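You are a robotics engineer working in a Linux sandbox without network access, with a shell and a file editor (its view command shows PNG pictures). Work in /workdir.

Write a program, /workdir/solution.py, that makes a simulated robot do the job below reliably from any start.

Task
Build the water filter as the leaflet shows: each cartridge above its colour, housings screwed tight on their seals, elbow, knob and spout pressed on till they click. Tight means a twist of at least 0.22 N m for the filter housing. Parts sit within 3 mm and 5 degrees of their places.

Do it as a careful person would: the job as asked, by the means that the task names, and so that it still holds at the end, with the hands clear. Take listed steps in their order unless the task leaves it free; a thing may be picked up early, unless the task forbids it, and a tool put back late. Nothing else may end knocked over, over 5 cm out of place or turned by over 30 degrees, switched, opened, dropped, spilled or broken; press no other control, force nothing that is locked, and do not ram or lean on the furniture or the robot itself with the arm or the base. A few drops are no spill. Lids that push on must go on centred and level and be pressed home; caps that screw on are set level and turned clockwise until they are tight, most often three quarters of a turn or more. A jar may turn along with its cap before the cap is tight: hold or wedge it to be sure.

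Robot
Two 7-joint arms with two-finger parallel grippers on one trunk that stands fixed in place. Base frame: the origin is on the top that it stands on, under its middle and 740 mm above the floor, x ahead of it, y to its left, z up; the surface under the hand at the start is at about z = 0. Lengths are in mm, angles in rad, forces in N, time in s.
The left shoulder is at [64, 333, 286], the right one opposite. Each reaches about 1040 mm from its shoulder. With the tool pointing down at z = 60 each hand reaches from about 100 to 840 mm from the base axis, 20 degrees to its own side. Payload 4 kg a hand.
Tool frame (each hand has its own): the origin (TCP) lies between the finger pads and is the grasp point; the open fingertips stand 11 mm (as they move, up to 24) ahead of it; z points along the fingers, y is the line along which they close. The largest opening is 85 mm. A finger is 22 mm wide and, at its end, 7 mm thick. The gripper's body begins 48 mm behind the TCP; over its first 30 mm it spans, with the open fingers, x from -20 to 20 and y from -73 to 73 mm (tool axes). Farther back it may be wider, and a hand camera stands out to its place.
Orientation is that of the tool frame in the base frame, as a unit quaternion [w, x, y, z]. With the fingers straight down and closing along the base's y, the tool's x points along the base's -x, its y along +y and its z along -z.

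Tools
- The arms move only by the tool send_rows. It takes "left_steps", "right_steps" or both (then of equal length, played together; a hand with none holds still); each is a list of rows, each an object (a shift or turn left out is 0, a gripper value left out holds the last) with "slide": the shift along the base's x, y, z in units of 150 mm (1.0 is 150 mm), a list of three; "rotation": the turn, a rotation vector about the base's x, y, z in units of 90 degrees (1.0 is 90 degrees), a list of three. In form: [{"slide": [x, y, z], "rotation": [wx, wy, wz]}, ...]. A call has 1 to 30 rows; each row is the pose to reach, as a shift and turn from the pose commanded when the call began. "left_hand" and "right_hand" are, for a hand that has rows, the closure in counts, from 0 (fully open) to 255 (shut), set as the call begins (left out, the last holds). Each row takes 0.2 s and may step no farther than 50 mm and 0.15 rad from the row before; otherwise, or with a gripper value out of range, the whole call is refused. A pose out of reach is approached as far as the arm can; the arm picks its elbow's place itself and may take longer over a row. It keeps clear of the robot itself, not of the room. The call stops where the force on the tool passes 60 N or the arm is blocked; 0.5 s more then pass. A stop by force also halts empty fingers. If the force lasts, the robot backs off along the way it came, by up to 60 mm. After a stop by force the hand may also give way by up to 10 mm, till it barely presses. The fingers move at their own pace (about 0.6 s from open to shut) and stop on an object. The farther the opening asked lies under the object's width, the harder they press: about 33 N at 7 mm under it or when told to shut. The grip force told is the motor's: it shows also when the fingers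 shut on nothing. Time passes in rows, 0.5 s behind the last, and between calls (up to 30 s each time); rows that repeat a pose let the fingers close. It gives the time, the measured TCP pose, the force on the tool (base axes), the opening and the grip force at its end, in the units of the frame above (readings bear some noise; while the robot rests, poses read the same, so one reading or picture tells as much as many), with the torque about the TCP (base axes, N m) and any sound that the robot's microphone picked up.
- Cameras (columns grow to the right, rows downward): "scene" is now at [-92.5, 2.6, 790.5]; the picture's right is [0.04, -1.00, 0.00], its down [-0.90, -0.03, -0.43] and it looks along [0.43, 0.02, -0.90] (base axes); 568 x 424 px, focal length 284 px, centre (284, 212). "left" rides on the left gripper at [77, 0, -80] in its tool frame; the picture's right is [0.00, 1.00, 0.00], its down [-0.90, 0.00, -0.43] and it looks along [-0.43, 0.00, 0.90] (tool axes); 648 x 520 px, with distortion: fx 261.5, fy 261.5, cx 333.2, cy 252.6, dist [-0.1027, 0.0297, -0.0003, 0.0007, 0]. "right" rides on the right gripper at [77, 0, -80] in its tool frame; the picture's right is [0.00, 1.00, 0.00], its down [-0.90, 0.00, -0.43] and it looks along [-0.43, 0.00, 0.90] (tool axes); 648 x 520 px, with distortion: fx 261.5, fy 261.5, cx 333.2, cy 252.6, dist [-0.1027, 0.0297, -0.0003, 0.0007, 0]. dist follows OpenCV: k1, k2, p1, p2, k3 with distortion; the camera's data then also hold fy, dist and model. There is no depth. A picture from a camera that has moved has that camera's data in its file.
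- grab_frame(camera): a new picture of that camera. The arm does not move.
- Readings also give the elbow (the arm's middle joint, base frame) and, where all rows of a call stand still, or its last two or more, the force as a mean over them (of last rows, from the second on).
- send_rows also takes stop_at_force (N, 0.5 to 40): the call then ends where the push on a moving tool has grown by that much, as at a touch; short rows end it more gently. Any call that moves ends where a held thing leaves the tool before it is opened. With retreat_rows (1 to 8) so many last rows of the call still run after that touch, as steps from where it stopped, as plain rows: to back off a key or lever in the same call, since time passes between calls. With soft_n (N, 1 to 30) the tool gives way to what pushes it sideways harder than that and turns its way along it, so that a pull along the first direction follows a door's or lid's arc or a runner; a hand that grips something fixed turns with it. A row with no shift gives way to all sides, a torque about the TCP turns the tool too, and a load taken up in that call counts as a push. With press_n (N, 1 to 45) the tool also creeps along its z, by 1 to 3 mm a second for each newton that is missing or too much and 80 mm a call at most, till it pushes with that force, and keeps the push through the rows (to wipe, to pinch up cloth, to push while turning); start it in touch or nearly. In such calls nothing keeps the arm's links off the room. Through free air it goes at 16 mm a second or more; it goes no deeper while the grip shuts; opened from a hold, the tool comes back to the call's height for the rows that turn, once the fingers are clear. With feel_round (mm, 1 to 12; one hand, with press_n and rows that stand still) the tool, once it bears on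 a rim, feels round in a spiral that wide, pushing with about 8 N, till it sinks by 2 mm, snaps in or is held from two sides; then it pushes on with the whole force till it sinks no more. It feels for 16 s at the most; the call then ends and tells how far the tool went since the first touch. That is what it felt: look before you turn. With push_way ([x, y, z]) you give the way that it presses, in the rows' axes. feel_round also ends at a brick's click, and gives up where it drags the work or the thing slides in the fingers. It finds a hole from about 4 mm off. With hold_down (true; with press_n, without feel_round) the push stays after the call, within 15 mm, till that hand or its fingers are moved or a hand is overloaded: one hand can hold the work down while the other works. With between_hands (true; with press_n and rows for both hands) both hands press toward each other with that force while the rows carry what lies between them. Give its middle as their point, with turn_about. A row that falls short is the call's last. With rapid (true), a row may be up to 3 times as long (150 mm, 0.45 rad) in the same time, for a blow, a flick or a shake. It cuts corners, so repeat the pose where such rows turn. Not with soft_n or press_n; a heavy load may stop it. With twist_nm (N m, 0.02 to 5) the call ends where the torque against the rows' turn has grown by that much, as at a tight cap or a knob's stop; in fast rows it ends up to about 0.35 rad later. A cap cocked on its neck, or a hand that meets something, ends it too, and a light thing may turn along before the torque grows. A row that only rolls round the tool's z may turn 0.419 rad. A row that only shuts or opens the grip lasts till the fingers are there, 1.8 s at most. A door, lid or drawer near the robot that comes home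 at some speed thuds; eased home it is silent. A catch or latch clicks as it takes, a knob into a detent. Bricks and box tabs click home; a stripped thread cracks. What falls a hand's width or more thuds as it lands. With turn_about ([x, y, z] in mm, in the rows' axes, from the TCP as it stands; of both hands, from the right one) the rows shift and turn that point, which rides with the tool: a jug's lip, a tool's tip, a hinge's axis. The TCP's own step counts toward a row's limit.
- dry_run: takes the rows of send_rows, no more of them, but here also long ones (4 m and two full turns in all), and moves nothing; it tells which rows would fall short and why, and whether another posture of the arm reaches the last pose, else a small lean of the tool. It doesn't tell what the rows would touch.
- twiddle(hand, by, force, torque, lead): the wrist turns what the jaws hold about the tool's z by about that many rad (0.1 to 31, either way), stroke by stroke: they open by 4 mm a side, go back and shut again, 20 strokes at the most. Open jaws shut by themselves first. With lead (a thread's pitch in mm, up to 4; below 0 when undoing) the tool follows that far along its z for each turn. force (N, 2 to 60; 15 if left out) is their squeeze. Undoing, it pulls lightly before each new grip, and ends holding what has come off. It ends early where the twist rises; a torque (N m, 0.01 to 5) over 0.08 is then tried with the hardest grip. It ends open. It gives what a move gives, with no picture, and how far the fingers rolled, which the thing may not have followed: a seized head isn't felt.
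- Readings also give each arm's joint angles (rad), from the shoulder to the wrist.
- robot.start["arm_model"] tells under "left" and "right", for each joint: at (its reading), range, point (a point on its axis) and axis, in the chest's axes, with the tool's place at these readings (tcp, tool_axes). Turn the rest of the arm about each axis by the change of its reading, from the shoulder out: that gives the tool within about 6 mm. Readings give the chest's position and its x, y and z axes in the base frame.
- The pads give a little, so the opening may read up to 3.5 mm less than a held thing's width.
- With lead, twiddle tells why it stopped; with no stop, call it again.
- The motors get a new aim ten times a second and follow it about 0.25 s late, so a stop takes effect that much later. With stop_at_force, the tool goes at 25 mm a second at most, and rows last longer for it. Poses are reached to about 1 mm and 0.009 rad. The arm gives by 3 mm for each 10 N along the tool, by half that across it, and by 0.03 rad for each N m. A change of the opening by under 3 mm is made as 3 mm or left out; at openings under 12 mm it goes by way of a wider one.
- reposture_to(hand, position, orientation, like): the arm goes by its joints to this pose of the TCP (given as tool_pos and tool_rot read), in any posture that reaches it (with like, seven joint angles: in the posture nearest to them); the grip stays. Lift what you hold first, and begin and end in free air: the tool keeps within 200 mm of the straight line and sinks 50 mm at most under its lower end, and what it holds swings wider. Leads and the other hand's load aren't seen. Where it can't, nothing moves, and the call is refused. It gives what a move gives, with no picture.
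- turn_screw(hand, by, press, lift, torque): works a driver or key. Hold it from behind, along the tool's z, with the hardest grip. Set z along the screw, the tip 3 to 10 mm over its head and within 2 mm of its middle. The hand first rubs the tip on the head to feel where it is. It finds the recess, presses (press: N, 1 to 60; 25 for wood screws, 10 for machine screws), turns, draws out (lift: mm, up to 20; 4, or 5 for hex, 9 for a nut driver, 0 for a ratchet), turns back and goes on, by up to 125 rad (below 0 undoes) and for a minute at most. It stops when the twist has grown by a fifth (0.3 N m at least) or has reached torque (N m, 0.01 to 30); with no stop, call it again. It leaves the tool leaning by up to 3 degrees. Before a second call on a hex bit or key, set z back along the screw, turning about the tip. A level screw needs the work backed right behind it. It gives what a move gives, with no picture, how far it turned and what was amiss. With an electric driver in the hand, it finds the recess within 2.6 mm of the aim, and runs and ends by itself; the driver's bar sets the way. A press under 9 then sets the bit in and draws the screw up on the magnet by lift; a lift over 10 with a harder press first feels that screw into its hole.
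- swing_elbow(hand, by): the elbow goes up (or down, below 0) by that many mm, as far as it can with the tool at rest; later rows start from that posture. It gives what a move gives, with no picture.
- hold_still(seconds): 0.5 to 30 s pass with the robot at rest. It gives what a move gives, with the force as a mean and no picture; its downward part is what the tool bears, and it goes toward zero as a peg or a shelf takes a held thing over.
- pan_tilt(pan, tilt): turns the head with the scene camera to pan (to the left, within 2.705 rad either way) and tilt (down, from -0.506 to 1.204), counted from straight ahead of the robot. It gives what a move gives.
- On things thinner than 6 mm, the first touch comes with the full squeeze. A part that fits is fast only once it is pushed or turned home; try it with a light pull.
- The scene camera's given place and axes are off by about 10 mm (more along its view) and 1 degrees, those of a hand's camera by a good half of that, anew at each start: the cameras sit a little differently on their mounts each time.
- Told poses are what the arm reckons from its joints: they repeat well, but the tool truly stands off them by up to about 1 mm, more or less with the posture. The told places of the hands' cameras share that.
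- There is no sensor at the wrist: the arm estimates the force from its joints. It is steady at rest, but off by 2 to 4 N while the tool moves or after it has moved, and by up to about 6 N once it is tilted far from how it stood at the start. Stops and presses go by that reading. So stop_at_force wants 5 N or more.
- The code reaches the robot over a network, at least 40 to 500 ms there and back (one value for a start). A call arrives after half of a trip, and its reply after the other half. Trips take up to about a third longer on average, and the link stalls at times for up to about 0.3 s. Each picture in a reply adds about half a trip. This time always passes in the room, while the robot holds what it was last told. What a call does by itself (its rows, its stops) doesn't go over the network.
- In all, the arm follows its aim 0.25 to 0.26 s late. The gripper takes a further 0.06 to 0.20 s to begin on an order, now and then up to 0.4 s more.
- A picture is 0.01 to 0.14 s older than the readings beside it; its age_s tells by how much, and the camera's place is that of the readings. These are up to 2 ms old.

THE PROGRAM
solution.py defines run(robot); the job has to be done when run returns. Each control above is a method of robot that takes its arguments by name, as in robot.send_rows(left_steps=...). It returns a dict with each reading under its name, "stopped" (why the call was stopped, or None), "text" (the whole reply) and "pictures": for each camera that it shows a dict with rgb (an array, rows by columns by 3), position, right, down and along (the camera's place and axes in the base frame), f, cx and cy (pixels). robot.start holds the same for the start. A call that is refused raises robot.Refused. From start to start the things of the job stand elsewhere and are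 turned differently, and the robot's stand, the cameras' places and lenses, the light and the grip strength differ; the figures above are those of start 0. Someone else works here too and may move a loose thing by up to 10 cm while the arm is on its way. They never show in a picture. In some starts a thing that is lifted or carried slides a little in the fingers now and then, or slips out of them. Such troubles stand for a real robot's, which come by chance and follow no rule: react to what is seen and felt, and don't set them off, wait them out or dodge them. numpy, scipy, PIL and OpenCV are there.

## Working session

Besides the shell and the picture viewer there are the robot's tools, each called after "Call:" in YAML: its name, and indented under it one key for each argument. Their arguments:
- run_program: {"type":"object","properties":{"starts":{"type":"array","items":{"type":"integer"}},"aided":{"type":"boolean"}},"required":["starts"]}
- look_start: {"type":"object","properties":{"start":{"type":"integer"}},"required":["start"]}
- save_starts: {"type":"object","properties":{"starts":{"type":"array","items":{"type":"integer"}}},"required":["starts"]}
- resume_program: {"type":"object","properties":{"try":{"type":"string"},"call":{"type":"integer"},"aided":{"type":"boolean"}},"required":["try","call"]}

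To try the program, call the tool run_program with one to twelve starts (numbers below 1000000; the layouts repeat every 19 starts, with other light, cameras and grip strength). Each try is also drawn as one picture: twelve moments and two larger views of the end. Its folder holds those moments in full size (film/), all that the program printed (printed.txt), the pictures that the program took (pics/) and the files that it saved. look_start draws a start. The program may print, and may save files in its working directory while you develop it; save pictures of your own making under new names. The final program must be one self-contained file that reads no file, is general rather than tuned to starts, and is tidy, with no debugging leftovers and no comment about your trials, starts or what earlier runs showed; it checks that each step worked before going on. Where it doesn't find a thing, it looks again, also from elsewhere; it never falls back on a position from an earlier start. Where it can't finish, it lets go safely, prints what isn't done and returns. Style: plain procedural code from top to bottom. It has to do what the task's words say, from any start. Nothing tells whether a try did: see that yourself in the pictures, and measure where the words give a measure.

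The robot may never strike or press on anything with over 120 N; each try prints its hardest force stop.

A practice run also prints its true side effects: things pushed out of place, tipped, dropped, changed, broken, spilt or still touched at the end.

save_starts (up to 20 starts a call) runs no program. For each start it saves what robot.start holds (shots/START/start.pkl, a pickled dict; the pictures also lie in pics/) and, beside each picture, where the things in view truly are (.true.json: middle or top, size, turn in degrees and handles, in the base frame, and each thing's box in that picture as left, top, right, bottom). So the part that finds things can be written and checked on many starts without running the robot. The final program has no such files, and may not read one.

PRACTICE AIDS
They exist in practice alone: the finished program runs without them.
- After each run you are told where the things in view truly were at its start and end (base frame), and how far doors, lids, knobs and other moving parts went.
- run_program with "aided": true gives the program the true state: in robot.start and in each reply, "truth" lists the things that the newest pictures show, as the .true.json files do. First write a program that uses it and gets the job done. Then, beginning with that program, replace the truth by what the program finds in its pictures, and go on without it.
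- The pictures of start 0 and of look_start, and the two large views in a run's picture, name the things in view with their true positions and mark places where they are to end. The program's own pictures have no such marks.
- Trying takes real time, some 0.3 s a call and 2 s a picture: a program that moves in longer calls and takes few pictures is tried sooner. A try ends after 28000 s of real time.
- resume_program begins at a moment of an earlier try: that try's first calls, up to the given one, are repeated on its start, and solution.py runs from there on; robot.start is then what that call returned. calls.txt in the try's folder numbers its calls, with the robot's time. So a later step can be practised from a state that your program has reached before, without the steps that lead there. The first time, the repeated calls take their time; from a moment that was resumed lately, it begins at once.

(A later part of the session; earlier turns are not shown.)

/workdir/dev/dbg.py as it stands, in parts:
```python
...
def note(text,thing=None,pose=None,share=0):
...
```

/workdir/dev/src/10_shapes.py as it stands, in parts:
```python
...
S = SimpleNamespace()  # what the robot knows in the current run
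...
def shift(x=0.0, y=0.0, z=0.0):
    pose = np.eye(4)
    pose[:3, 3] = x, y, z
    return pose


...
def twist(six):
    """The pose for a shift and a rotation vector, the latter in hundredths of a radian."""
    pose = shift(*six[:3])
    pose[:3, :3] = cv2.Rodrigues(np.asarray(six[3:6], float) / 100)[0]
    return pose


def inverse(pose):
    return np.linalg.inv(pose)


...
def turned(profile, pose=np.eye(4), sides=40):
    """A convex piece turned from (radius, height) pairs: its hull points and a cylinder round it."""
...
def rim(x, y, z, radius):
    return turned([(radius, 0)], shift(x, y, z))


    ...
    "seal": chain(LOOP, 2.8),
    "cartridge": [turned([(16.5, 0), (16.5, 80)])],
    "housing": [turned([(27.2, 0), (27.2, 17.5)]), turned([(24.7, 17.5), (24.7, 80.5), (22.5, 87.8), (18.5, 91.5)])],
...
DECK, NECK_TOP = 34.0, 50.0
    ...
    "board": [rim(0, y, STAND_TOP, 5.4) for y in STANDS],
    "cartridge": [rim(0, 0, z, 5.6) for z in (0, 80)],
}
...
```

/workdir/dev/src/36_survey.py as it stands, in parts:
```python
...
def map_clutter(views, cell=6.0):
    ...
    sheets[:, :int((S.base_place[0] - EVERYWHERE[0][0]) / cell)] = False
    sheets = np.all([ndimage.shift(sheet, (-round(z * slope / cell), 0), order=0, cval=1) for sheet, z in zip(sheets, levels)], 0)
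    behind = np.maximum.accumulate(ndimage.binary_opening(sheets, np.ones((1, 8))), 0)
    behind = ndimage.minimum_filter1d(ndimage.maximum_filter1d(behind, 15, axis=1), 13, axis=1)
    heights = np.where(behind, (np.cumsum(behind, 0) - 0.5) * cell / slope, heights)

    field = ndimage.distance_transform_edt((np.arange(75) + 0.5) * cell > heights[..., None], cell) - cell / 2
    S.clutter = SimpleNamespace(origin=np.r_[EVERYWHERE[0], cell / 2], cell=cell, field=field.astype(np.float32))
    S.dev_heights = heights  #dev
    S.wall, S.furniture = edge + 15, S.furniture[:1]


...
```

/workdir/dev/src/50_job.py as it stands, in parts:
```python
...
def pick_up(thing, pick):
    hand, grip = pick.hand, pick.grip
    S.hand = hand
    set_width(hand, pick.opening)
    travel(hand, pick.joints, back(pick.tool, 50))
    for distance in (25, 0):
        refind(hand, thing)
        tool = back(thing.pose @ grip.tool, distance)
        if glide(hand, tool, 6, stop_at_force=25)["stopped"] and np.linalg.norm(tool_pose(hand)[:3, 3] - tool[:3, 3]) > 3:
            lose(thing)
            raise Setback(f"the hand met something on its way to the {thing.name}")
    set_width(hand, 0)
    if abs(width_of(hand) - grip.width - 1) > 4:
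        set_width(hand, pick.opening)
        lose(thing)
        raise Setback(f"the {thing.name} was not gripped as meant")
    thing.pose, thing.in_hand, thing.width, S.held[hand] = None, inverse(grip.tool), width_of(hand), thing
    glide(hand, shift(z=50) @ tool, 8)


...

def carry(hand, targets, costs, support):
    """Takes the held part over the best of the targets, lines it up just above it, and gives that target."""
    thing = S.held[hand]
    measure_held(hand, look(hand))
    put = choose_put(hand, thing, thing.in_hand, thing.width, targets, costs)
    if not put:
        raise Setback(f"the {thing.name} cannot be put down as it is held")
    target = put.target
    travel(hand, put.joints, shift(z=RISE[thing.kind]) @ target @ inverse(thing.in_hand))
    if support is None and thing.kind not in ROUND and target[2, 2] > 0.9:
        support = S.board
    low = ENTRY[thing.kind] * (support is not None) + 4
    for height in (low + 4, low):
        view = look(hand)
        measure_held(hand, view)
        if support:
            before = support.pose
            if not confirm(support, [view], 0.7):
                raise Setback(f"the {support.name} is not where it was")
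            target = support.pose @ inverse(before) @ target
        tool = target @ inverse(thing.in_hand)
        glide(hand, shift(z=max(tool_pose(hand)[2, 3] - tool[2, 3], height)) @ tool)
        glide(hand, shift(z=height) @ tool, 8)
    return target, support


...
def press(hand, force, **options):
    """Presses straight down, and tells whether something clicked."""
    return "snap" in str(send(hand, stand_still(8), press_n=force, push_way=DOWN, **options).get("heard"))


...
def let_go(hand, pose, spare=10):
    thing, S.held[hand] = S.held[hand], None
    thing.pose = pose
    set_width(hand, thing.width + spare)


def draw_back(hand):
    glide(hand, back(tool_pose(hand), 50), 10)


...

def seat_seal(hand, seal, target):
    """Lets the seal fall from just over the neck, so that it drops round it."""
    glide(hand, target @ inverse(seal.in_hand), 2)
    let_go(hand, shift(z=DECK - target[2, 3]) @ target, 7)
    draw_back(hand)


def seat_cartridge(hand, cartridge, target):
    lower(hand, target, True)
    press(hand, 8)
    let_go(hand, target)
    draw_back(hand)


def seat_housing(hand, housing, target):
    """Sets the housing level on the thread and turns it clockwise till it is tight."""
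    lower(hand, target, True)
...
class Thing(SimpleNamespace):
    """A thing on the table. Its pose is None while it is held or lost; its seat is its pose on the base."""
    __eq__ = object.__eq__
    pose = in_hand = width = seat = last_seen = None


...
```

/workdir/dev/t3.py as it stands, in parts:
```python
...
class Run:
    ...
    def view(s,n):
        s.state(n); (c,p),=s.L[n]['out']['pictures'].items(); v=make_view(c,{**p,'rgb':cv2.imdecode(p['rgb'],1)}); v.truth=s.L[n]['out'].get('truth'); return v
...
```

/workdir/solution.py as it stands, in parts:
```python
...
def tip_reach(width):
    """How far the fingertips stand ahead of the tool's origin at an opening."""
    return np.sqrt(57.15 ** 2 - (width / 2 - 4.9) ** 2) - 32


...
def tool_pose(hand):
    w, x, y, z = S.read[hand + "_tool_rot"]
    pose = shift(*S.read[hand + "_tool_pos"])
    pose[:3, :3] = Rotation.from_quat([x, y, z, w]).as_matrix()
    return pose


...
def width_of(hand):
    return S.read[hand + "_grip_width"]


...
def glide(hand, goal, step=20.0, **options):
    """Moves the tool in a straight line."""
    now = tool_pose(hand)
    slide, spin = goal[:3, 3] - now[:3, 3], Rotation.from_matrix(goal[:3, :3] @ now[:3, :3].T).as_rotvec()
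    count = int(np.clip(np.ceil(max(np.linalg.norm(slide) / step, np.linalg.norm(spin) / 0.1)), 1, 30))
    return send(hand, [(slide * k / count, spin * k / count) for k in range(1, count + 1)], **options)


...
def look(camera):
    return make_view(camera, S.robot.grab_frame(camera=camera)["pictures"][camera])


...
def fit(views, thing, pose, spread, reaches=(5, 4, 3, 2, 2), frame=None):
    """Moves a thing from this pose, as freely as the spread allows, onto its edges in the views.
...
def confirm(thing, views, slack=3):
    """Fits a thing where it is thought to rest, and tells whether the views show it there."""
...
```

```bash
cd /workdir/dev; cat dbg.py t3.py t1.py aid.py
```

```text
# ---- dev instrumentation (never in the final build)
import pickle, time
np.set_printoptions(precision=2,suppress=True,linewidth=200)
DBG=SimpleNamespace(f=None,truth={},log=[],t0=time.time(),n=0,pic=0,notes=[])
TRUE_NAME={'housing':'filter housing','seal':'housing seal','white cartridge':'sediment cartridge','black cartridge':'carbon cartridge','orange cartridge':'mineral cartridge','knob':'valve knob','elbow':'inlet elbow','spout':'swivel spout'}
def note(text,thing=None,pose=None,share=0):
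    if DBG.f is None: DBG.f=open('dbg.txt','w')
    s=f"{DBG.n:4d} p{DBG.pic:03d} {S.read.get('clock',0):6.1f} {text}"
    if thing is not None:
        DBG.notes.append(dict(n=DBG.n,pic=DBG.pic,text=text,name=thing.name,kind=thing.kind,pose=pose,share=share,world=[(t.kind,t.name,t.pose) for t in S.things],held={h:(t.kind,t.name,t.in_hand,t.width) for h,t in S.held.items() if t}))
        s+=f' {thing.name}'
        if pose is not None:
            m=(pose@shift(*{'elbow':(8.75,0,21),'spout':(22.5,0,65),'base':(0,0,25),'board':(0,0,12),'housing':(0,0,46),'cartridge':(0,0,40),'knob':(0,0,11.5),'seal':(0,0,2.5)}[thing.kind]))[:3,3]
            s+=f" {share:.2f} at {m[0]:.1f},{m[1]:.1f},{m[2]:.1f} tilt {angle_between(pose[:3,2],UP):.1f} yaw {heading(pose[:3,0]):.1f}"
            c=DBG.truth.get(TRUE_NAME.get(thing.name,thing.name))
            if c:
                t=min(c,key=lambda t:np.linalg.norm(m-t['centre'])); d=m-t['centre']
                s+=f" | err {d[0]:.1f},{d[1]:.1f},{d[2]:.1f} true tilt {t['tilt']} yaw {t['yaw']}"
    DBG.f.write(s+'\n'); DBG.f.flush()
def note_call(name,a,r):
    h=a.get('hand') or ('left' if 'left_steps' in a else 'right')
    opts={k:v for k,v in a.items() if k in('press_n','feel_round','stop_at_force','by','left_hand','right_hand')}
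    if r.get('stopped') or r.get('heard') or 'press_n' in a or name=='twiddle' or a.get(h+'_hand')==255:
        note(f"  {name} {h} {opts} p {r[h+'_tool_pos']} F {r[h+'_contact_force']} w {r[h+'_grip_width']} {r.get('heard') or ''} {str(r.get('stopped') or '')[:110]} {r.get('fingers rolled','')}")
class Rec:
    def __init__(s,robot):
        s._r=robot; s.start=robot.start; s.Refused=robot.Refused; DBG.log.append(dict(name='start',args={},out=robot.start)); s.see(robot.start,True)
    def see(s,r,keep):
        new={}
        for t in r.get('truth') or []: new.setdefault(t['name'],[]).append(t)
        for k,v in new.items(): DBG.truth[k]=v+[u for u in DBG.truth.get(k,[]) if len(v)<3 and k in('filter housing','housing seal') and all(np.linalg.norm(np.subtract(u['centre'],w['centre']))>5 for w in v)][:3-len(v)]
    def __getattr__(s,n):
        f=getattr(s._r,n)
        def g(**k):
            DBG.n+=1
            try: r=f(**k)
            except s.Refused as e:
                DBG.log.append(dict(name=n,args=k,out=None,err=str(e))); note('  REFUSED '+str(e)[:150]); raise
            if n=='grab_frame': DBG.pic=DBG.n; s.see(r,False)
            o=dict(r)
            if o.get('pictures'): o['pictures']={c:{**p,'rgb':cv2.imencode('.png',p['rgb'])[1]} for c,p in o['pictures'].items()}
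            DBG.log.append(dict(name=n,args=k,out=o)); return r
        return g
_run=run
def run(robot):
    try: _run(Rec(robot))
    finally:
        pickle.dump(DBG.log,open('log.pkl','wb')); pickle.dump(dict(notes=DBG.notes,mounts=S.mounts,wall=getattr(S,'wall',0),heights=getattr(S,'dev_heights',None),base_place=getattr(S,'base_place',None)),open('notes.pkl','wb')); print('real',round(time.time()-DBG.t0),'cpu',round(time.process_time()))
# viewer for runs made with dev/dbg.py
exec(open('/workdir/dev/t2.py').read())
import re,os
def note(*a): pass
def note_call(*a): pass
class Run:
    def __init__(s,name):
        s.dir=glob.glob(f'/workdir/runs/{name}')[0]; s.L=pickle.load(open(s.dir+'/log.pkl','rb')); r=R(); r.start=s.L[0]['out']
        if 'arm_model' not in r.start: r.start['arm_model']=pickle.load(open('/workdir/shots/0/start.pkl','rb'))['arm_model']
        begin(r); S.wall=500; S.furniture=[]
        if os.path.exists(s.dir+'/notes.pkl'):
            d=pickle.load(open(s.dir+'/notes.pkl','rb')); s.notes=d['notes']; S.mounts=d['mounts']; S.wall=d['wall']; S.base_place=d['base_place']; s.heights=d['heights']
        else:
            l=[l for l in open(s.dir+'/dbg.txt') if ' mounts ' in l][0]; S.mounts=eval(l[l.index('{'):l.index('}')+1],{'array':np.array})
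        s.pics=[i for i,l in enumerate(s.L) if l['name']=='grab_frame']
        for i in s.pics[:16]: s.view(i)
    def state(s,n):
        for l in s.L[:n+1]:
            if l['out']: S.read.update({k:v for k,v in l['out'].items() if k!='pictures'})
    def view(s,n):
        s.state(n); (c,p),=s.L[n]['out']['pictures'].items(); v=make_view(c,{**p,'rgb':cv2.imdecode(p['rgb'],1)}); v.truth=s.L[n]['out'].get('truth'); return v
    def world(s,nt):
        S.things=[Thing(kind=k,name=n,pose=p,paints=THINGS[i][2]) for i,(k,n,p) in enumerate(nt['world'])]; S.base,S.board=S.things[:2]; S.held=dict.fromkeys(HANDS)
        for h,(k,n,ih,w) in nt['held'].items():
            t=[t for t in S.things if t.name==n and t.pose is None][0]; t.in_hand=ih; t.width=w; S.held[h]=t
    def clutter(s):
        cell=6.; field=ndimage.distance_transform_edt((np.arange(75)+.5)*cell>s.heights[...,None],cell)-cell/2
        S.clutter=SimpleNamespace(origin=np.r_[EVERYWHERE[0],cell/2],cell=cell,field=field.astype(np.float32))
    def show(s,pic,pat='',scale=2,pad=30,crop=True):
        nts=[nt for nt in s.notes if nt['pic']==pic and re.search(pat,nt['text']+' '+nt['name']) and nt['pose'] is not None]
        if nts: s.world(nts[-1])
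        v=s.view(pic); T=[]
        for nt in nts:
            c=[t for t in S.things if t.name==nt['name']]; t=min(c,key=lambda t:-1 if t.pose is None else np.linalg.norm(t.pose[:3,3]-nt['pose'][:3,3])); T.append((t,nt['pose']))
        im=cv2.resize(v.rgb,None,fx=scale,fy=scale,interpolation=cv2.INTER_CUBIC); al=[]
        for t,p in T:
            e=edges_of(v,t,p,2)
            if e:
                al.append(e.spots)
                for u,o,w in zip(e.spots,e.offsets,e.weights): cv2.circle(im,tuple(int(round(x)) for x in (u+.5)*scale-.5),1,(255,0,0) if w>.5 and abs(o)<1.2 else (255,255,0),-1)
        if crop and al:
            al=np.vstack(al); a=np.maximum((al.min(0)-pad)*scale,0).astype(int); b=((al.max(0)+pad)*scale).astype(int); im=im[a[1]:b[1],a[0]:b[0]]
        return im
import glob,pickle,time,json,sys
src=''.join(open(f).read() for f in sorted(glob.glob('/workdir/dev/src/*.py')))+open('/workdir/dev/aid.py').read()
exec(src)
class R: pass
def load(n):
    r=R(); r.start=pickle.load(open(f'/workdir/shots/{n}/start.pkl','rb'))
    tr={}
    for c in ('scene','left','right'):
        for t in json.load(open(f'/workdir/shots/{n}/pics/000_{c}.true.json'))['things']: tr[(t['name'],tuple(t['centre']))]=t
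    r.start['truth']=list(tr.values()); boot(r); truth_world(r); return r
# dev helpers: world from truth
np.set_printoptions(precision=2,suppress=True,linewidth=170)
DOWNP=turn('y',180)
def boot(robot):
    S.robot=robot; S.read=dict(robot.start); S.dice=np.random.default_rng(0)
    model=robot.start.get('arm_model') or __import__('pickle').load(open('/workdir/shots/0/start.pkl','rb'))['arm_model']
    S.arms={h:learn_arm(model[h],np.array([0,0,285.8])) for h in HANDS}
    S.held={h:None for h in HANDS}; S.things=[]; S.furniture=[]; S.clutter=None; S.wall=430; S.limbs=(None,None)
def truth_things(tr):
    out=[]
    for t in tr:
        n=t['name']; c=np.array(t['centre']); yaw=t['yaw']; k=None
        if n=='filter base': k,p='base',shift(c[0],c[1])@turn('z',yaw+90)
        elif n=='seal board': k,p='board',shift(c[0],c[1])@turn('z',yaw+90)
        elif n=='housing seal': k,p='seal',shift(c[0],c[1],t['foot_top_z'][0])
        elif n.endswith(' cartridge') and 'tap' not in n: k,p='cartridge',shift(c[0],c[1],t['foot_top_z'][0])
        elif n=='valve knob': k,p='knob',shift(c[0],c[1],t['foot_top_z'][0])
        elif n=='filter housing':
            a=np.radians(yaw); b=np.radians(t['tilt']); ax=np.array([np.cos(a)*np.sin(b),np.sin(a)*np.sin(b),np.cos(b)]); k,p='housing',frame_along(c-46*ax,ax)
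        elif n=='inlet elbow': k,p='elbow',shift(c[0],c[1],8.5)@turn('z',yaw)@turn('x',90)@shift(-8.75,0,-21)
        elif n=='swivel spout': k,p='spout',shift(c[0],c[1],9)@turn('z',yaw+77)@turn('x',93)@shift(-22,0,-65)
        elif n=='filter leaflet': S.furniture=[block((0,-210,0),(100,210,310),shift(c[0],c[1])@turn('z',yaw+90)@shift(-96)@turn('y',25))]
        if k: out.append(SimpleNamespace(kind=k,name=n,pose=p,in_hand=None))
    return out
def truth_world(robot):
    S.things=truth_things(robot.start['truth']); S.base=get('filter base')[0]; S.board=get('seal board')[0]; S.wall=S.base.pose[1,3]+430
def get(n): return [t for t in S.things if n in t.name]
def snap(h):
    r=call('grab_frame',camera=h); return r
def tell(r,h,tag=''):
    print(tag,'t',S.read['clock'],'p',S.read[h+'_tool_pos'],'F',S.read[h+'_contact_force'],'T',S.read[h+'_torque'],'w',S.read[h+'_grip_width'],S.read[h+'_grip_force'],'|',r['stopped'],'|',r['text'].split('clock:')[0].strip(),[ (k,v) for k,v in r.items() if 'sound' in k or 'heard' in k])
def tr(r,n): return [(t['centre'],t['yaw'],t['tilt'],t['foot_top_z']) for t in r['truth'] if n in t['name']]
def top(p,z,yaw=0): return shift(p[0],p[1],z)@turn('z',yaw)@DOWNP
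def tpose(r,t):
    c=[u for u in truth_things(r['truth']) if u.name==t.name]
    return c
def tru(h,n): return tr(snap(h),n)
def do_pick(t,p):
    h=p.hand; set_width(h,p.opening); travel(h,p.joints,back(p.tool,50)); glide(h,p.tool,10)
    tell(set_width(h,0),h,'grip'); t.in_hand=inverse(tool_pose(h))@t.pose; t.pose=None; S.held[h]=t
    glide(h,shift(z=60)@p.tool,10); print(tru(h,t.name))
def do_hover(t,h,put):
    tool=put.target@inverse(t.in_hand); travel(h,put.joints,shift(z=RISE[t.kind])@tool); print('hover',tru(h,t.name)); return tool
def do_release(t,h,target,w):
    set_width(h,w); t.pose=target; S.held[h]=None; glide(h,back(tool_pose(h),50),10); print('released',tru(h,t.name))
def show(m): print('plan',m.pick.hand,'tilt',m.pick.grip.tilt,'z',m.pick.tool[:3,2],'x',m.pick.tool[:3,0],'open',m.pick.opening,'cost',round(m.pick.cost,1),round(m.put.cost,1),'put z',(m.put.target@m.pick.grip.tool)[:3,2]) if m else print('no plan')
def refresh(cams=('scene','left','right')):
    for c in cams:
        for u in truth_things(snap(c)['truth']):
            cand=[t for t in S.things if t.name==u.name and t.pose is not None]
            if not cand: continue
            d=[np.linalg.norm(t.pose[:3,3]-u.pose[:3,3]) for t in cand]
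            if len(cand)==1 or min(d)<40: cand[int(np.argmin(d))].pose=u.pose
def start_truth(n):
    import json
    tr={}
    for c in ('scene','left','right'):
        for t in json.load(open(f'/workdir/shots/{n}/pics/000_{c}.true.json'))['things']: tr[(t['name'],tuple(t['centre']))]=t
    S.things=truth_things(list(tr.values())); S.base=get('filter base')[0]; S.board=get('seal board')[0]; S.wall=S.base.pose[1,3]+430
def stage(t,goals):
    while True:
        t0=time.time(); m=plan_next_move(t,goals); show(m); print('took',round(time.time()-t0,1),m.last,m.put.target[:3,3],m.put.target[:3,2]); h=m.pick.hand
        do_pick(t,m.pick); tool=do_hover(t,h,m.put)
        if m.last: return h,tool,m
        glide(h,shift(z=18)@tool,10); tell(glide(h,shift(z=-4)@tool,2,stop_at_force=8),h,'down'); print(tru(h,t.name))
        if S.read[h+'_tool_pos'][2]>tool[2,3]+5: tell(send(h,stand_still(10),press_n=12,feel_round=5,push_way=[0,0,-1]),h,'feel'); print(tru(h,t.name))
        do_release(t,h,m.put.target,m.pick.grip.width+12)
        if t.kind in ROUND: refresh([h])
def setup(robot):
    boot(robot); start_truth(0); B=S.base.pose
    for i,t in enumerate(sorted(get('housing seal'),key=lambda t:-t.pose[1,3])): t.pose=B@shift(0,NECKS[i],DECK)
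    for i,n in enumerate(('sediment','carbon','mineral')): get(n)[0].pose=B@shift(0,NECKS[i],DECK)
    return B
```

```bash
cd /workdir/dev; cat t2.py | head -60; ls ../runs/025_start1 ../runs | head -80; cat ../runs/025_start1/printed.txt; tail -60 ../runs/025_start1/dbg.txt | cut -c1-220
```

```text
exec(open('/workdir/dev/t1.py').read())
SURV=['023_start0','023_start3']+[f'024_start{s}' for s in (1,2,4,9,10,12,14,17)]
def vload(run):
    """views of a logged run; S.true = things by truth"""
    L=pickle.load(open(f'/workdir/runs/{run}/log.pkl','rb')); r=R(); r.start=L[0]['out']; boot(r)
    S.tints={c:[] for c in ('scene',*HANDS)}; S.mounts={c:np.zeros(6) for c in ('scene',*HANDS)}
    V=[]; tr={}
    for l in L:
        o=l['out']
        if not o: continue
        if l['name']!='grab_frame': S.read.update({k:v for k,v in o.items() if k!='pictures'})
        for t in o.get('truth') or []:
            if not any(u['name']==t['name'] and np.linalg.norm(np.subtract(u['centre'],t['centre']))<4 for u in tr.values()): tr[len(tr)]=t
        for c,p in (o.get('pictures') or {}).items(): V.append(make_view(c,p)); V[-1].truth=o.get('truth')
    S.raw=list(tr.values()); S.true=truth_things(S.raw)
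    return V
def save(f,im): cv2.imwrite(f,np.ascontiguousarray(np.clip(im,0,255).astype(np.uint8)[:,:,::-1] if im.ndim==3 else np.clip(im,0,255).astype(np.uint8)))
def tile(ims,c):
    h=max(i.shape[0] for i in ims); w=max(i.shape[1] for i in ims); o=np.zeros((h*((len(ims)+c-1)//c),w*c,3),np.uint8)
    for k,i in enumerate(ims): o[k//c*h:k//c*h+i.shape[0],k%c*w:k%c*w+i.shape[1]]=np.clip(i if i.ndim==3 else i[...,None],0,255)
    return o
def overlay(v,things,scale=3,reach=2,crop=True,pad=20):
    im=cv2.resize(v.rgb,None,fx=scale,fy=scale,interpolation=cv2.INTER_CUBIC); al=[]
    for t in things:
        e=edges_of(v,t,t.pose,reach)
        if e:
            al.append(e.spots)
            for u,n,o,w in zip(e.spots,e.normals,e.offsets,e.weights):
                cv2.circle(im,tuple(int(round(x)) for x in (u+.5)*scale-.5),1,(255,0,0) if w>.5 and abs(o)<1.2 else (255,255,0),-1)
    if crop and al:
        al=np.vstack(al); a=np.maximum((al.min(0)-pad)*scale,0).astype(int); b=((al.max(0)+pad)*scale).astype(int); im=im[a[1]:b[1],a[0]:b[0]]
    return im
def tget(k): return [t for t in S.true if t.kind==k]
def cload(run):
    """views with calibrated mounts and fitted poses"""
    V=vload(run); M=pickle.load(open('/workdir/dev/sf2.pkl','rb'))[2]; P=pickle.load(open('/workdir/dev/sf3.pkl','rb'))[1][run]
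    S.mounts=M[run]; S.mounts.setdefault('scene',np.zeros(6))
    for t in S.true:
        c=[p for n,p in P if n==t.name and np.linalg.norm(p[:3,3]-t.pose[:3,3])<20]
        if c: t.pose=c[0]
    S.things=S.true; S.base=tget('base')[0]; S.board=tget('board')[0]
    return V
PNT={'filter base':('white',),'seal board':('orange',),'housing seal':('black',),'sediment cartridge':('white',),'carbon cartridge':('black',),'mineral cartridge':('orange',),'filter housing':('blue','pale blue'),'valve knob':('red',),'inlet elbow':('blue',),'swivel spout':('grey',)}
def perr(kind,a,b):
    d=np.linalg.norm(middle_of(kind,a)-middle_of(kind,b)); ang=angle_between(a[:3,2],b[:3,2])
    if kind in('elbow','spout','base','board'): ang=max(ang,angle_between(a[:3,0],b[:3,0]))
    return d,ang
../runs:
002_start0
003_start0
004_start0
006_start14
007_start0
008_start0
009_start0
010_start0
011_start0
012_start0
013_start0
014_start0
015_start0
016_start0
017_start0
018_start0
019_start0
020_start0
021_start0
022_start0
022_start3
023_start0
023_start3
024_start1
024_start10
024_start12
024_start14
024_start17
024_start2
024_start4
024_start9
025_start0
025_start1
025_start2

../runs/025_start1:
calls.txt
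dbg.txt
film
film.png
log.pkl
pics
printed.txt
solution.py
elbow: no grip found for the elbow
elbow: no grip found for the elbow
elbow: no grip found for the elbow
elbow: no grip found for the elbow
elbow: no grip found for the elbow
elbow: no grip found for the elbow
elbow: no grip found for the elbow
Not done: elbow, spout
real 781 cpu 255
 333 p333  747.0 held 1 prior housing 0.84 at 264.8,10.1,105.2 tilt 0.2 yaw 59.8 | err -0.2,0.1,0.2 true tilt 1 yaw 151.0
 333 p333  747.0 held housing 0.84 at 265.2,9.4,105.6 tilt 0.6 yaw 59.8 | err 0.2,-0.6,0.6 true tilt 1 yaw 151.0
 333 p333  747.0 confirm filter base 0.91 at 265.2,10.2,25.0 tilt 0.0 yaw -0.0 | err 0.2,0.2,0.0 true tilt 0 yaw -90.0
 339 p333  813.6   twiddle left {'by': 16} p [263.9, 10.3, 124.6] F [-0.1, 0.8, 0.5] w 75.3  the twist at the wrist rose to the torque asked for 12.601
 340 p333  825.8   twiddle left {'by': 16} p [264.4, 9.9, 123.7] F [-1.5, 0.2, 0.8] w 74.5  the twist at the wrist rose to the torque asked for 0.017
 342 p342  827.4 confirm filter base 0.68 at 266.7,10.2,25.0 tilt 0.0 yaw 0.2 | err 1.7,0.2,0.0 true tilt 0 yaw -90.0
 342 p342  827.4 seated housing 0.88 at 264.1,10.1,86.6 tilt 1.4 yaw 61.2 | err -0.9,0.1,1.6 true tilt 0 yaw 139.0
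 342 p342  827.4 move housing right tilt 75 open 73.0 last False cost 11.7
 350 p350  846.3 confirm housing 0.75 at 292.4,362.7,26.3 tilt 91.7 yaw -64.6 | err 0.4,0.7,0.3 true tilt 92 yaw -154.0
 352 p352  848.3 confirm housing 0.68 at 292.6,362.5,26.3 tilt 91.7 yaw -64.9 | err 0.6,0.5,0.3 true tilt 92 yaw -154.0
 354 p352  852.2   send_rows right {'right_hand': 255} p [276.3, 352.1, 34.4] F [1.8, -0.7, 0.3] w 50.7   
 356 p356  854.3 held 1 prior housing 0.82 at 292.7,362.6,77.4 tilt 91.7 yaw -64.7 | err 0.7,-0.4,-0.6 true tilt 91 yaw -171.0
 356 p356  854.3 held housing 0.82 at 291.6,361.7,79.2 tilt 90.8 yaw -64.0 | err -0.4,-1.3,1.2 true tilt 91 yaw -171.0
 357 p356  854.3   REFUSED it found no way there; nothing moved
 362 p362  866.1 held 1 prior housing 0.69 at 325.0,255.5,151.2 tilt 0.0 yaw 120.0 | err -1.0,-0.5,1.2 true tilt 1 yaw -149.0
 362 p362  866.1 held housing 0.69 at 325.1,255.6,151.2 tilt 0.2 yaw 120.0 | err -0.9,-0.4,1.2 true tilt 1 yaw -149.0
 365 p365  870.5 held 1 prior housing 0.70 at 324.5,255.8,53.8 tilt 0.2 yaw 120.0 | err -1.5,-0.2,0.8 true tilt 1 yaw -149.0
 365 p365  870.5 held housing 0.70 at 323.5,255.4,54.5 tilt 0.4 yaw 120.0 | err -2.5,-0.6,1.5 true tilt 1 yaw -149.0
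 371 p371  876.5 confirm housing 0.76 at 326.8,255.6,46.0 tilt 0.0 yaw 120.0 | err -0.2,-0.4,0.0 true tilt 0 yaw -150.0
 371 p371  876.5 move housing right tilt 0 open 73.0 last True cost 2.1
 376 p376  886.2 confirm housing 0.65 at 327.3,255.6,46.0 tilt 0.0 yaw 110.3 | err 0.3,-0.4,0.0 true tilt 0 yaw -150.0
 378 p378  888.2 confirm housing 0.59 at 327.4,255.6,46.0 tilt 0.0 yaw 117.8 | err 0.4,-0.4,0.0 true tilt 0 yaw -150.0
 380 p378  891.7   send_rows right {'right_hand': 255} p [328.0, 255.5, 85.3] F [0.5, -0.4, -0.7] w 50.7   
 382 p382  893.7 held 1 prior housing 0.76 at 326.6,256.0,96.0 tilt 0.1 yaw 117.9 | err 0.6,0.0,1.0 true tilt 0 yaw -150.0
 382 p382  893.7 held housing 0.76 at 327.0,257.6,94.8 tilt 1.9 yaw 117.9 | err 1.0,1.6,-0.2 true tilt 0 yaw -150.0
 386 p386  902.4 held 1 prior housing 0.83 at 267.1,-74.5,196.1 tilt 0.4 yaw -150.0 | err -1.9,0.5,-0.9 true tilt 1 yaw -58.0
 386 p386  902.4 held housing 0.83 at 267.6,-74.8,196.7 tilt 0.2 yaw -150.0 | err -1.4,0.2,-0.3 true tilt 1 yaw -58.0
 386 p386  902.4 confirm filter base 0.98 at 264.9,10.1,25.0 tilt 0.0 yaw 0.1 | err -0.1,0.1,0.0 true tilt 0 yaw -90.0
 389 p389  906.7 held 1 prior housing 0.86 at 264.4,-74.5,104.2 tilt 0.3 yaw -150.0 | err -0.6,0.5,0.2 true tilt 1 yaw -58.0
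 389 p389  906.7 held housing 0.86 at 267.3,-74.5,106.8 tilt 2.1 yaw -149.9 | err 2.3,0.5,2.8 true tilt 1 yaw -58.0
 389 p389  906.7 confirm filter base 0.96 at 265.0,10.2,25.0 tilt 0.0 yaw 0.1 | err -0.0,0.2,0.0 true tilt 0 yaw -90.0
 392 p389  911.3   send_rows right {'stop_at_force': 8} p [265.1, -74.9, 130.4] F [2.4, -0.2, 0.8] w 50.7  stopped in row 7 (right hand): the force on the tool changed by as much as was asked; the commanded pose now l 
 395 p389  973.0   twiddle right {'by': 16} p [264.9, -75.0, 124.7] F [1.4, -0.1, 1.0] w 75.3  the twist at the wrist rose to the torque asked for 12.305
 397 p397  974.6 confirm filter base 0.89 at 264.5,9.6,25.0 tilt 0.0 yaw 0.2 | err -0.5,-0.4,0.0 true tilt 0 yaw -90.0
 397 p397  974.6 seated housing 0.80 at 264.5,-75.4,86.9 tilt 0.9 yaw -149.6 | err -0.5,-0.4,1.9 true tilt 0 yaw -64.0
 397 p397  974.6 move knob left tilt 20 open 50.0 last True cost 2.6
 406 p406  993.0 confirm knob 0.89 at 51.2,-237.7,11.5 tilt 0.0 yaw -0.6 | err 0.2,0.3,-0.5 true tilt 0 yaw -154.0
 408 p408  995.1 confirm knob 0.84 at 51.2,-237.9,11.5 tilt 0.0 yaw 2.7 | err 0.2,0.1,-0.5 true tilt 0 yaw -154.0
 410 p408  998.4   send_rows left {'left_hand': 255} p [47.9, -233.4, 29.6] F [-0.5, -0.1, 0.2] w 26.9   
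 412 p412 1001.1 held 1 prior knob 1.00 at 49.9,-238.0,61.4 tilt 0.3 yaw 2.8 | err -0.1,0.0,0.4 true tilt 0 yaw -153.0
 412 p412 1001.1 held knob 1.00 at 50.2,-238.3,61.7 tilt 0.5 yaw 2.8 | err 0.2,-0.3,0.7 true tilt 0 yaw -153.0
 416 p416 1008.8 held 1 prior knob 1.00 at 240.4,-133.1,84.8 tilt 0.3 yaw 90.3 | err 0.4,-0.1,-0.2 true tilt 0 yaw -66.0
 416 p416 1008.8 held knob 1.00 at 240.5,-133.1,84.9 tilt 0.3 yaw 90.3 | err 0.5,-0.1,-0.1 true tilt 0 yaw -66.0
 416 p416 1008.8 confirm filter base 0.92 at 264.4,9.8,25.0 tilt 0.0 yaw 0.1 | err -0.6,-0.2,0.0 true tilt 0 yaw -90.0
 419 p419 1011.1 held 1 prior knob 1.00 at 240.5,-133.5,69.3 tilt 0.1 yaw 89.7 | err 0.5,0.5,0.3 true tilt 0 yaw -66.0
 419 p419 1011.1 held knob 1.00 at 240.5,-133.5,69.1 tilt 0.1 yaw 89.7 | err 0.5,0.5,0.1 true tilt 0 yaw -66.0
 419 p419 1011.1 confirm filter base 0.94 at 264.7,9.9,25.0 tilt 0.0 yaw 0.1 | err -0.3,-0.1,0.0 true tilt 0 yaw -90.0
 422 p419 1015.7   send_rows left {'stop_at_force': 8} p [236.0, -136.2, 76.9] F [-1.1, -0.7, 1.3] w 26.9  stopped in row 9 (left hand): the force on the tool changed by as much as was asked; the commanded pose now li 
 423 p419 1023.4   send_rows left {'press_n': 10, 'feel_round': 5} p [235.1, -135.7, 68.8] F [0.3, 0.4, 2.4] w 26.9  stopped in row 8 (left hand): it sank and bears again, or is held from two sides; the commanded pose is
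 424 p419 1025.6   send_rows left {'press_n': 16} p [235.3, -136.1, 68.4] F [-0.8, 3.1, 16.4] w 26.9   
 425 p419 1027.8   send_rows left {'press_n': 22} p [235.6, -135.6, 67.3] F [-1.8, 5.5, 21.0] w 26.9 snap  
 428 p428 1030.9 confirm filter base 0.95 at 264.3,10.1,25.0 tilt 0.0 yaw 0.0 | err -0.7,0.1,0.0 true tilt 0 yaw -90.0
 428 p428 1030.9 seated knob 0.93 at 240.6,-132.9,50.0 tilt 0.3 yaw 89.8 | err -0.4,0.1,-0.0 true tilt 0 yaw -65.0
 428 p428 1030.9 SETBACK no grip found for the elbow
 429 p428 1055.0 SETBACK no grip found for the elbow
 430 p428 1079.8 SETBACK no grip found for the elbow
 431 p428 1103.9 SETBACK no grip found for the elbow
 431 p428 1103.9 SETBACK no grip found for the elbow
 431 p428 1103.9 SETBACK no grip found for the elbow
 431 p428 1103.9 SETBACK no grip found for the elbow
```

View /workdir/runs/025_start1/film.png

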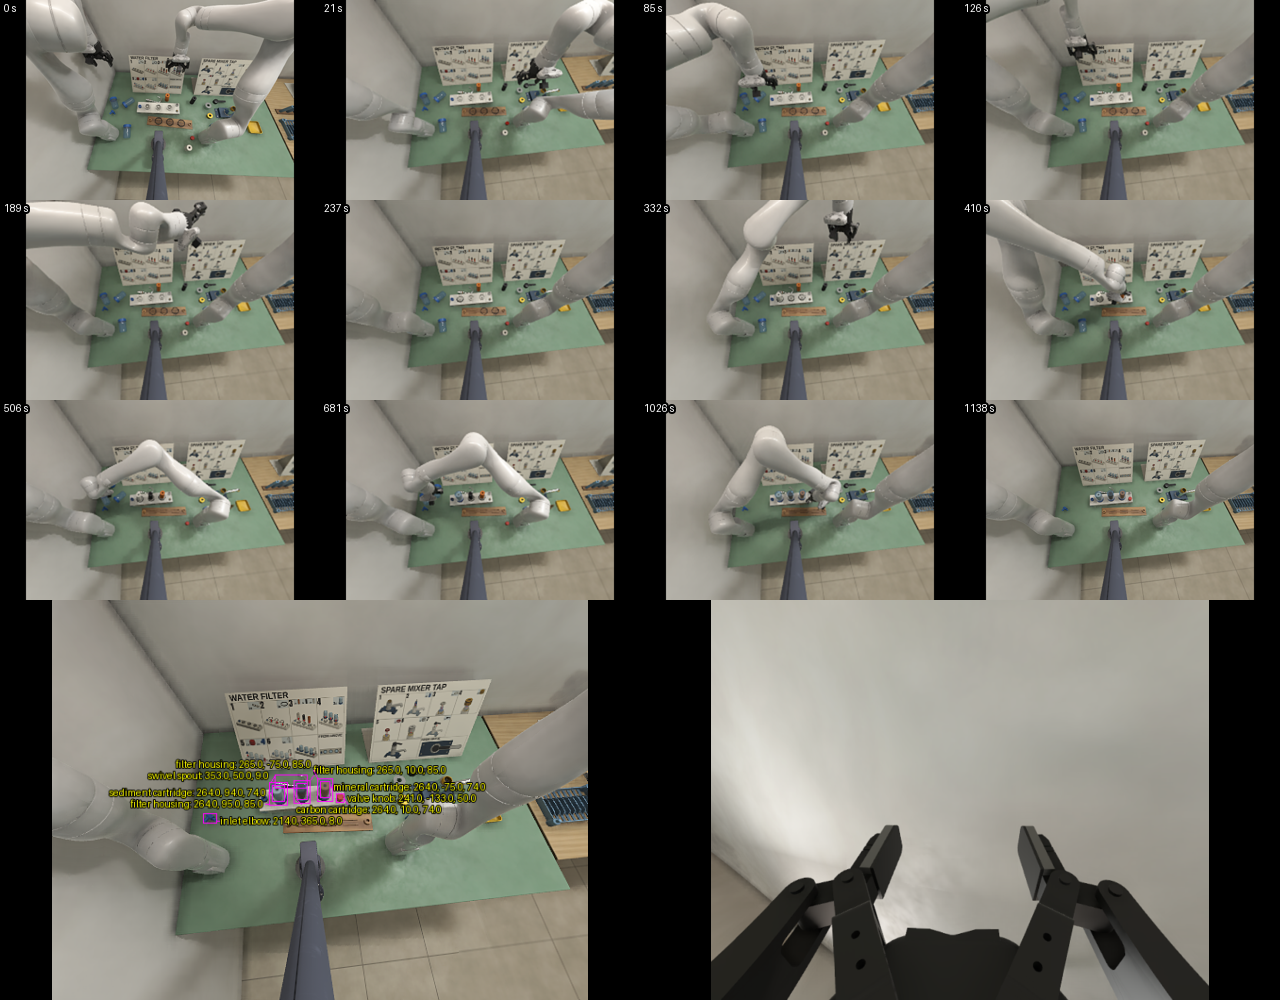

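```bash
cd /workdir/dev; cp -r src src_025; python - <<'E'
import re
def sub(f,a,b):
    s=open(f).read(); assert s.count(a)==1,(f,a,s.count(a)); open(f,'w').write(s.replace(a,b))
sub('src/10_shapes.py','''"cartridge": [turned([(16.5, 0), (16.5, 80)])],''','''"cartridge": [turned([(16.5, 0), (16.5, 6)]), turned([(16, 6), (16, 74)]), turned([(16.5, 74), (16.5, 80)])],''')
sub('src/10_shapes.py','''[rim(0, 0, z, 5.6) for z in (0, 80)]''','''[rim(0, 0, z, 5) for z in (1.5, 78.5)]''')
sub('src/36_survey.py','S.dev_heights = heights  #dev','S.dev_heights = heights  #dev')
s=open('src/50_job.py').read()
a=s.index('    thing.pose, thing.in_hand, thing.width, S.held[hand] = None'); b=s.index('def carry(')
s=s[:a]+'''    view, tool = look(hand), tool_pose(hand)
    thing.pose, thing.width = tool @ inverse(grip.tool), width_of(hand)
    confirm(thing, [view], 1)
    thing.in_hand, thing.pose, S.held[hand] = inverse(tool) @ thing.pose, None, thing
    thing.looks, share = fit_held(hand, view, thing.in_hand)
    note("looks", thing, tool @ thing.looks, share)  #dev
    glide(hand, shift(z=50) @ tool, 8)


def fit_held(hand, view, start, slide=(0, 0, 0)):
    """Fits the held part's pose in the tool's frame, from a start that is slid and swung between the pads."""
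    thing, tool = S.held[hand], tool_pose(hand)
    pinch = shift(z=tip_reach(thing.width) - 8)
    start = pinch @ twist([slide[0], 0, slide[1], 0, slide[2], 0]) @ inverse(pinch) @ start
    spread = [1, 0.4, 1, 3, 5, 3] if thing.kind in ("seal", "spout") else [1, 0.3, 1, 0.7, 5, 0.7]
    pose, share = fit([view], thing, tool @ start, spread, (8, 6, 4, 3, 2, 2), tool @ pinch)
    return inverse(tool) @ pose, share


def measure_held(hand, view):
    """Looks whether the part has slid or swung between the fingers since it was gripped, and allows for that."""
    thing, tool = S.held[hand], tool_pose(hand)
    unmoved = fit([view], thing, tool @ thing.looks, np.full(6, 0.01), (2,))[1]
    fits = []
    for slide in [(x, z, a) for x in (0, -6, 6) for z in (0, -6, 6) for a in (0, -14, 14)]:
        if max([unmoved] + [share for _, share in fits]) < 0.7:
            fits.append(fit_held(hand, view, thing.looks, slide))
    looks, share = max(fits, key=lambda pair: pair[1], default=(None, 0))
    note(f"held {len(fits)} prior", thing, tool @ thing.in_hand, unmoved)  #dev
    if share > max(unmoved + 0.15, 0.35):
        thing.in_hand, thing.looks = looks @ inverse(thing.looks) @ thing.in_hand, looks
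        view.held = [(thing, tool @ looks)]
        note("SLID", thing, tool @ thing.in_hand, share)  #dev


'''+s[b:]
a=s.index('def seat_seal'); b=s.index('def seat_cartridge')
s=s[:a]+'''def seat_seal(hand, seal, target):
    """Lets the seal drop round the neck, and pats it flat with a fingertip on either side."""
    tool = target @ inverse(seal.in_hand)
    glide(hand, tool, 2)
    let_go(hand, shift(z=DECK - target[2, 3]) @ target, 7)
    tool[:3, 3] = *target[:2, 3], DECK + 5 + tip_reach(47)
    glide(hand, shift(z=14) @ tool_pose(hand), 7)
    glide(hand, shift(z=22) @ tool, 7, width=47)
    glide(hand, tool, 2.5, stop_at_force=8)
    if tool_pose(hand)[2, 3] > tool[2, 3] + 1.5:
        press(hand, 6)
    note(f"  patted {tool_pose(hand)[2, 3] - tool[2, 3]:.1f}")  #dev
    draw_back(hand)


'''+s[b:]
s=s.replace('pose = in_hand = width = seat = last_seen = None','pose = in_hand = looks = width = seat = last_seen = None')
open('src/50_job.py','w').write(s)
E
cat > mk.sh <<'E'
#!/bin/bash
# mk.sh -> dev build with notes;  mk.sh final -> clean build;  mk.sh X -> dev build + dev/X.py
cd /workdir
if [ "$1" = final ]; then cat dev/src/*.py | grep -v '  #dev$' > solution.py; else cat dev/src/*.py dev/dbg.py > solution.py; [ -n "$1" ] && cat dev/$1.py >> solution.py; fi
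python -c "import ast;ast.parse(open('solution.py').read())"
E
echo 'def install(*a): return False' > survey_only.py; ./mk.sh survey_only
```

```text
(no output)
```

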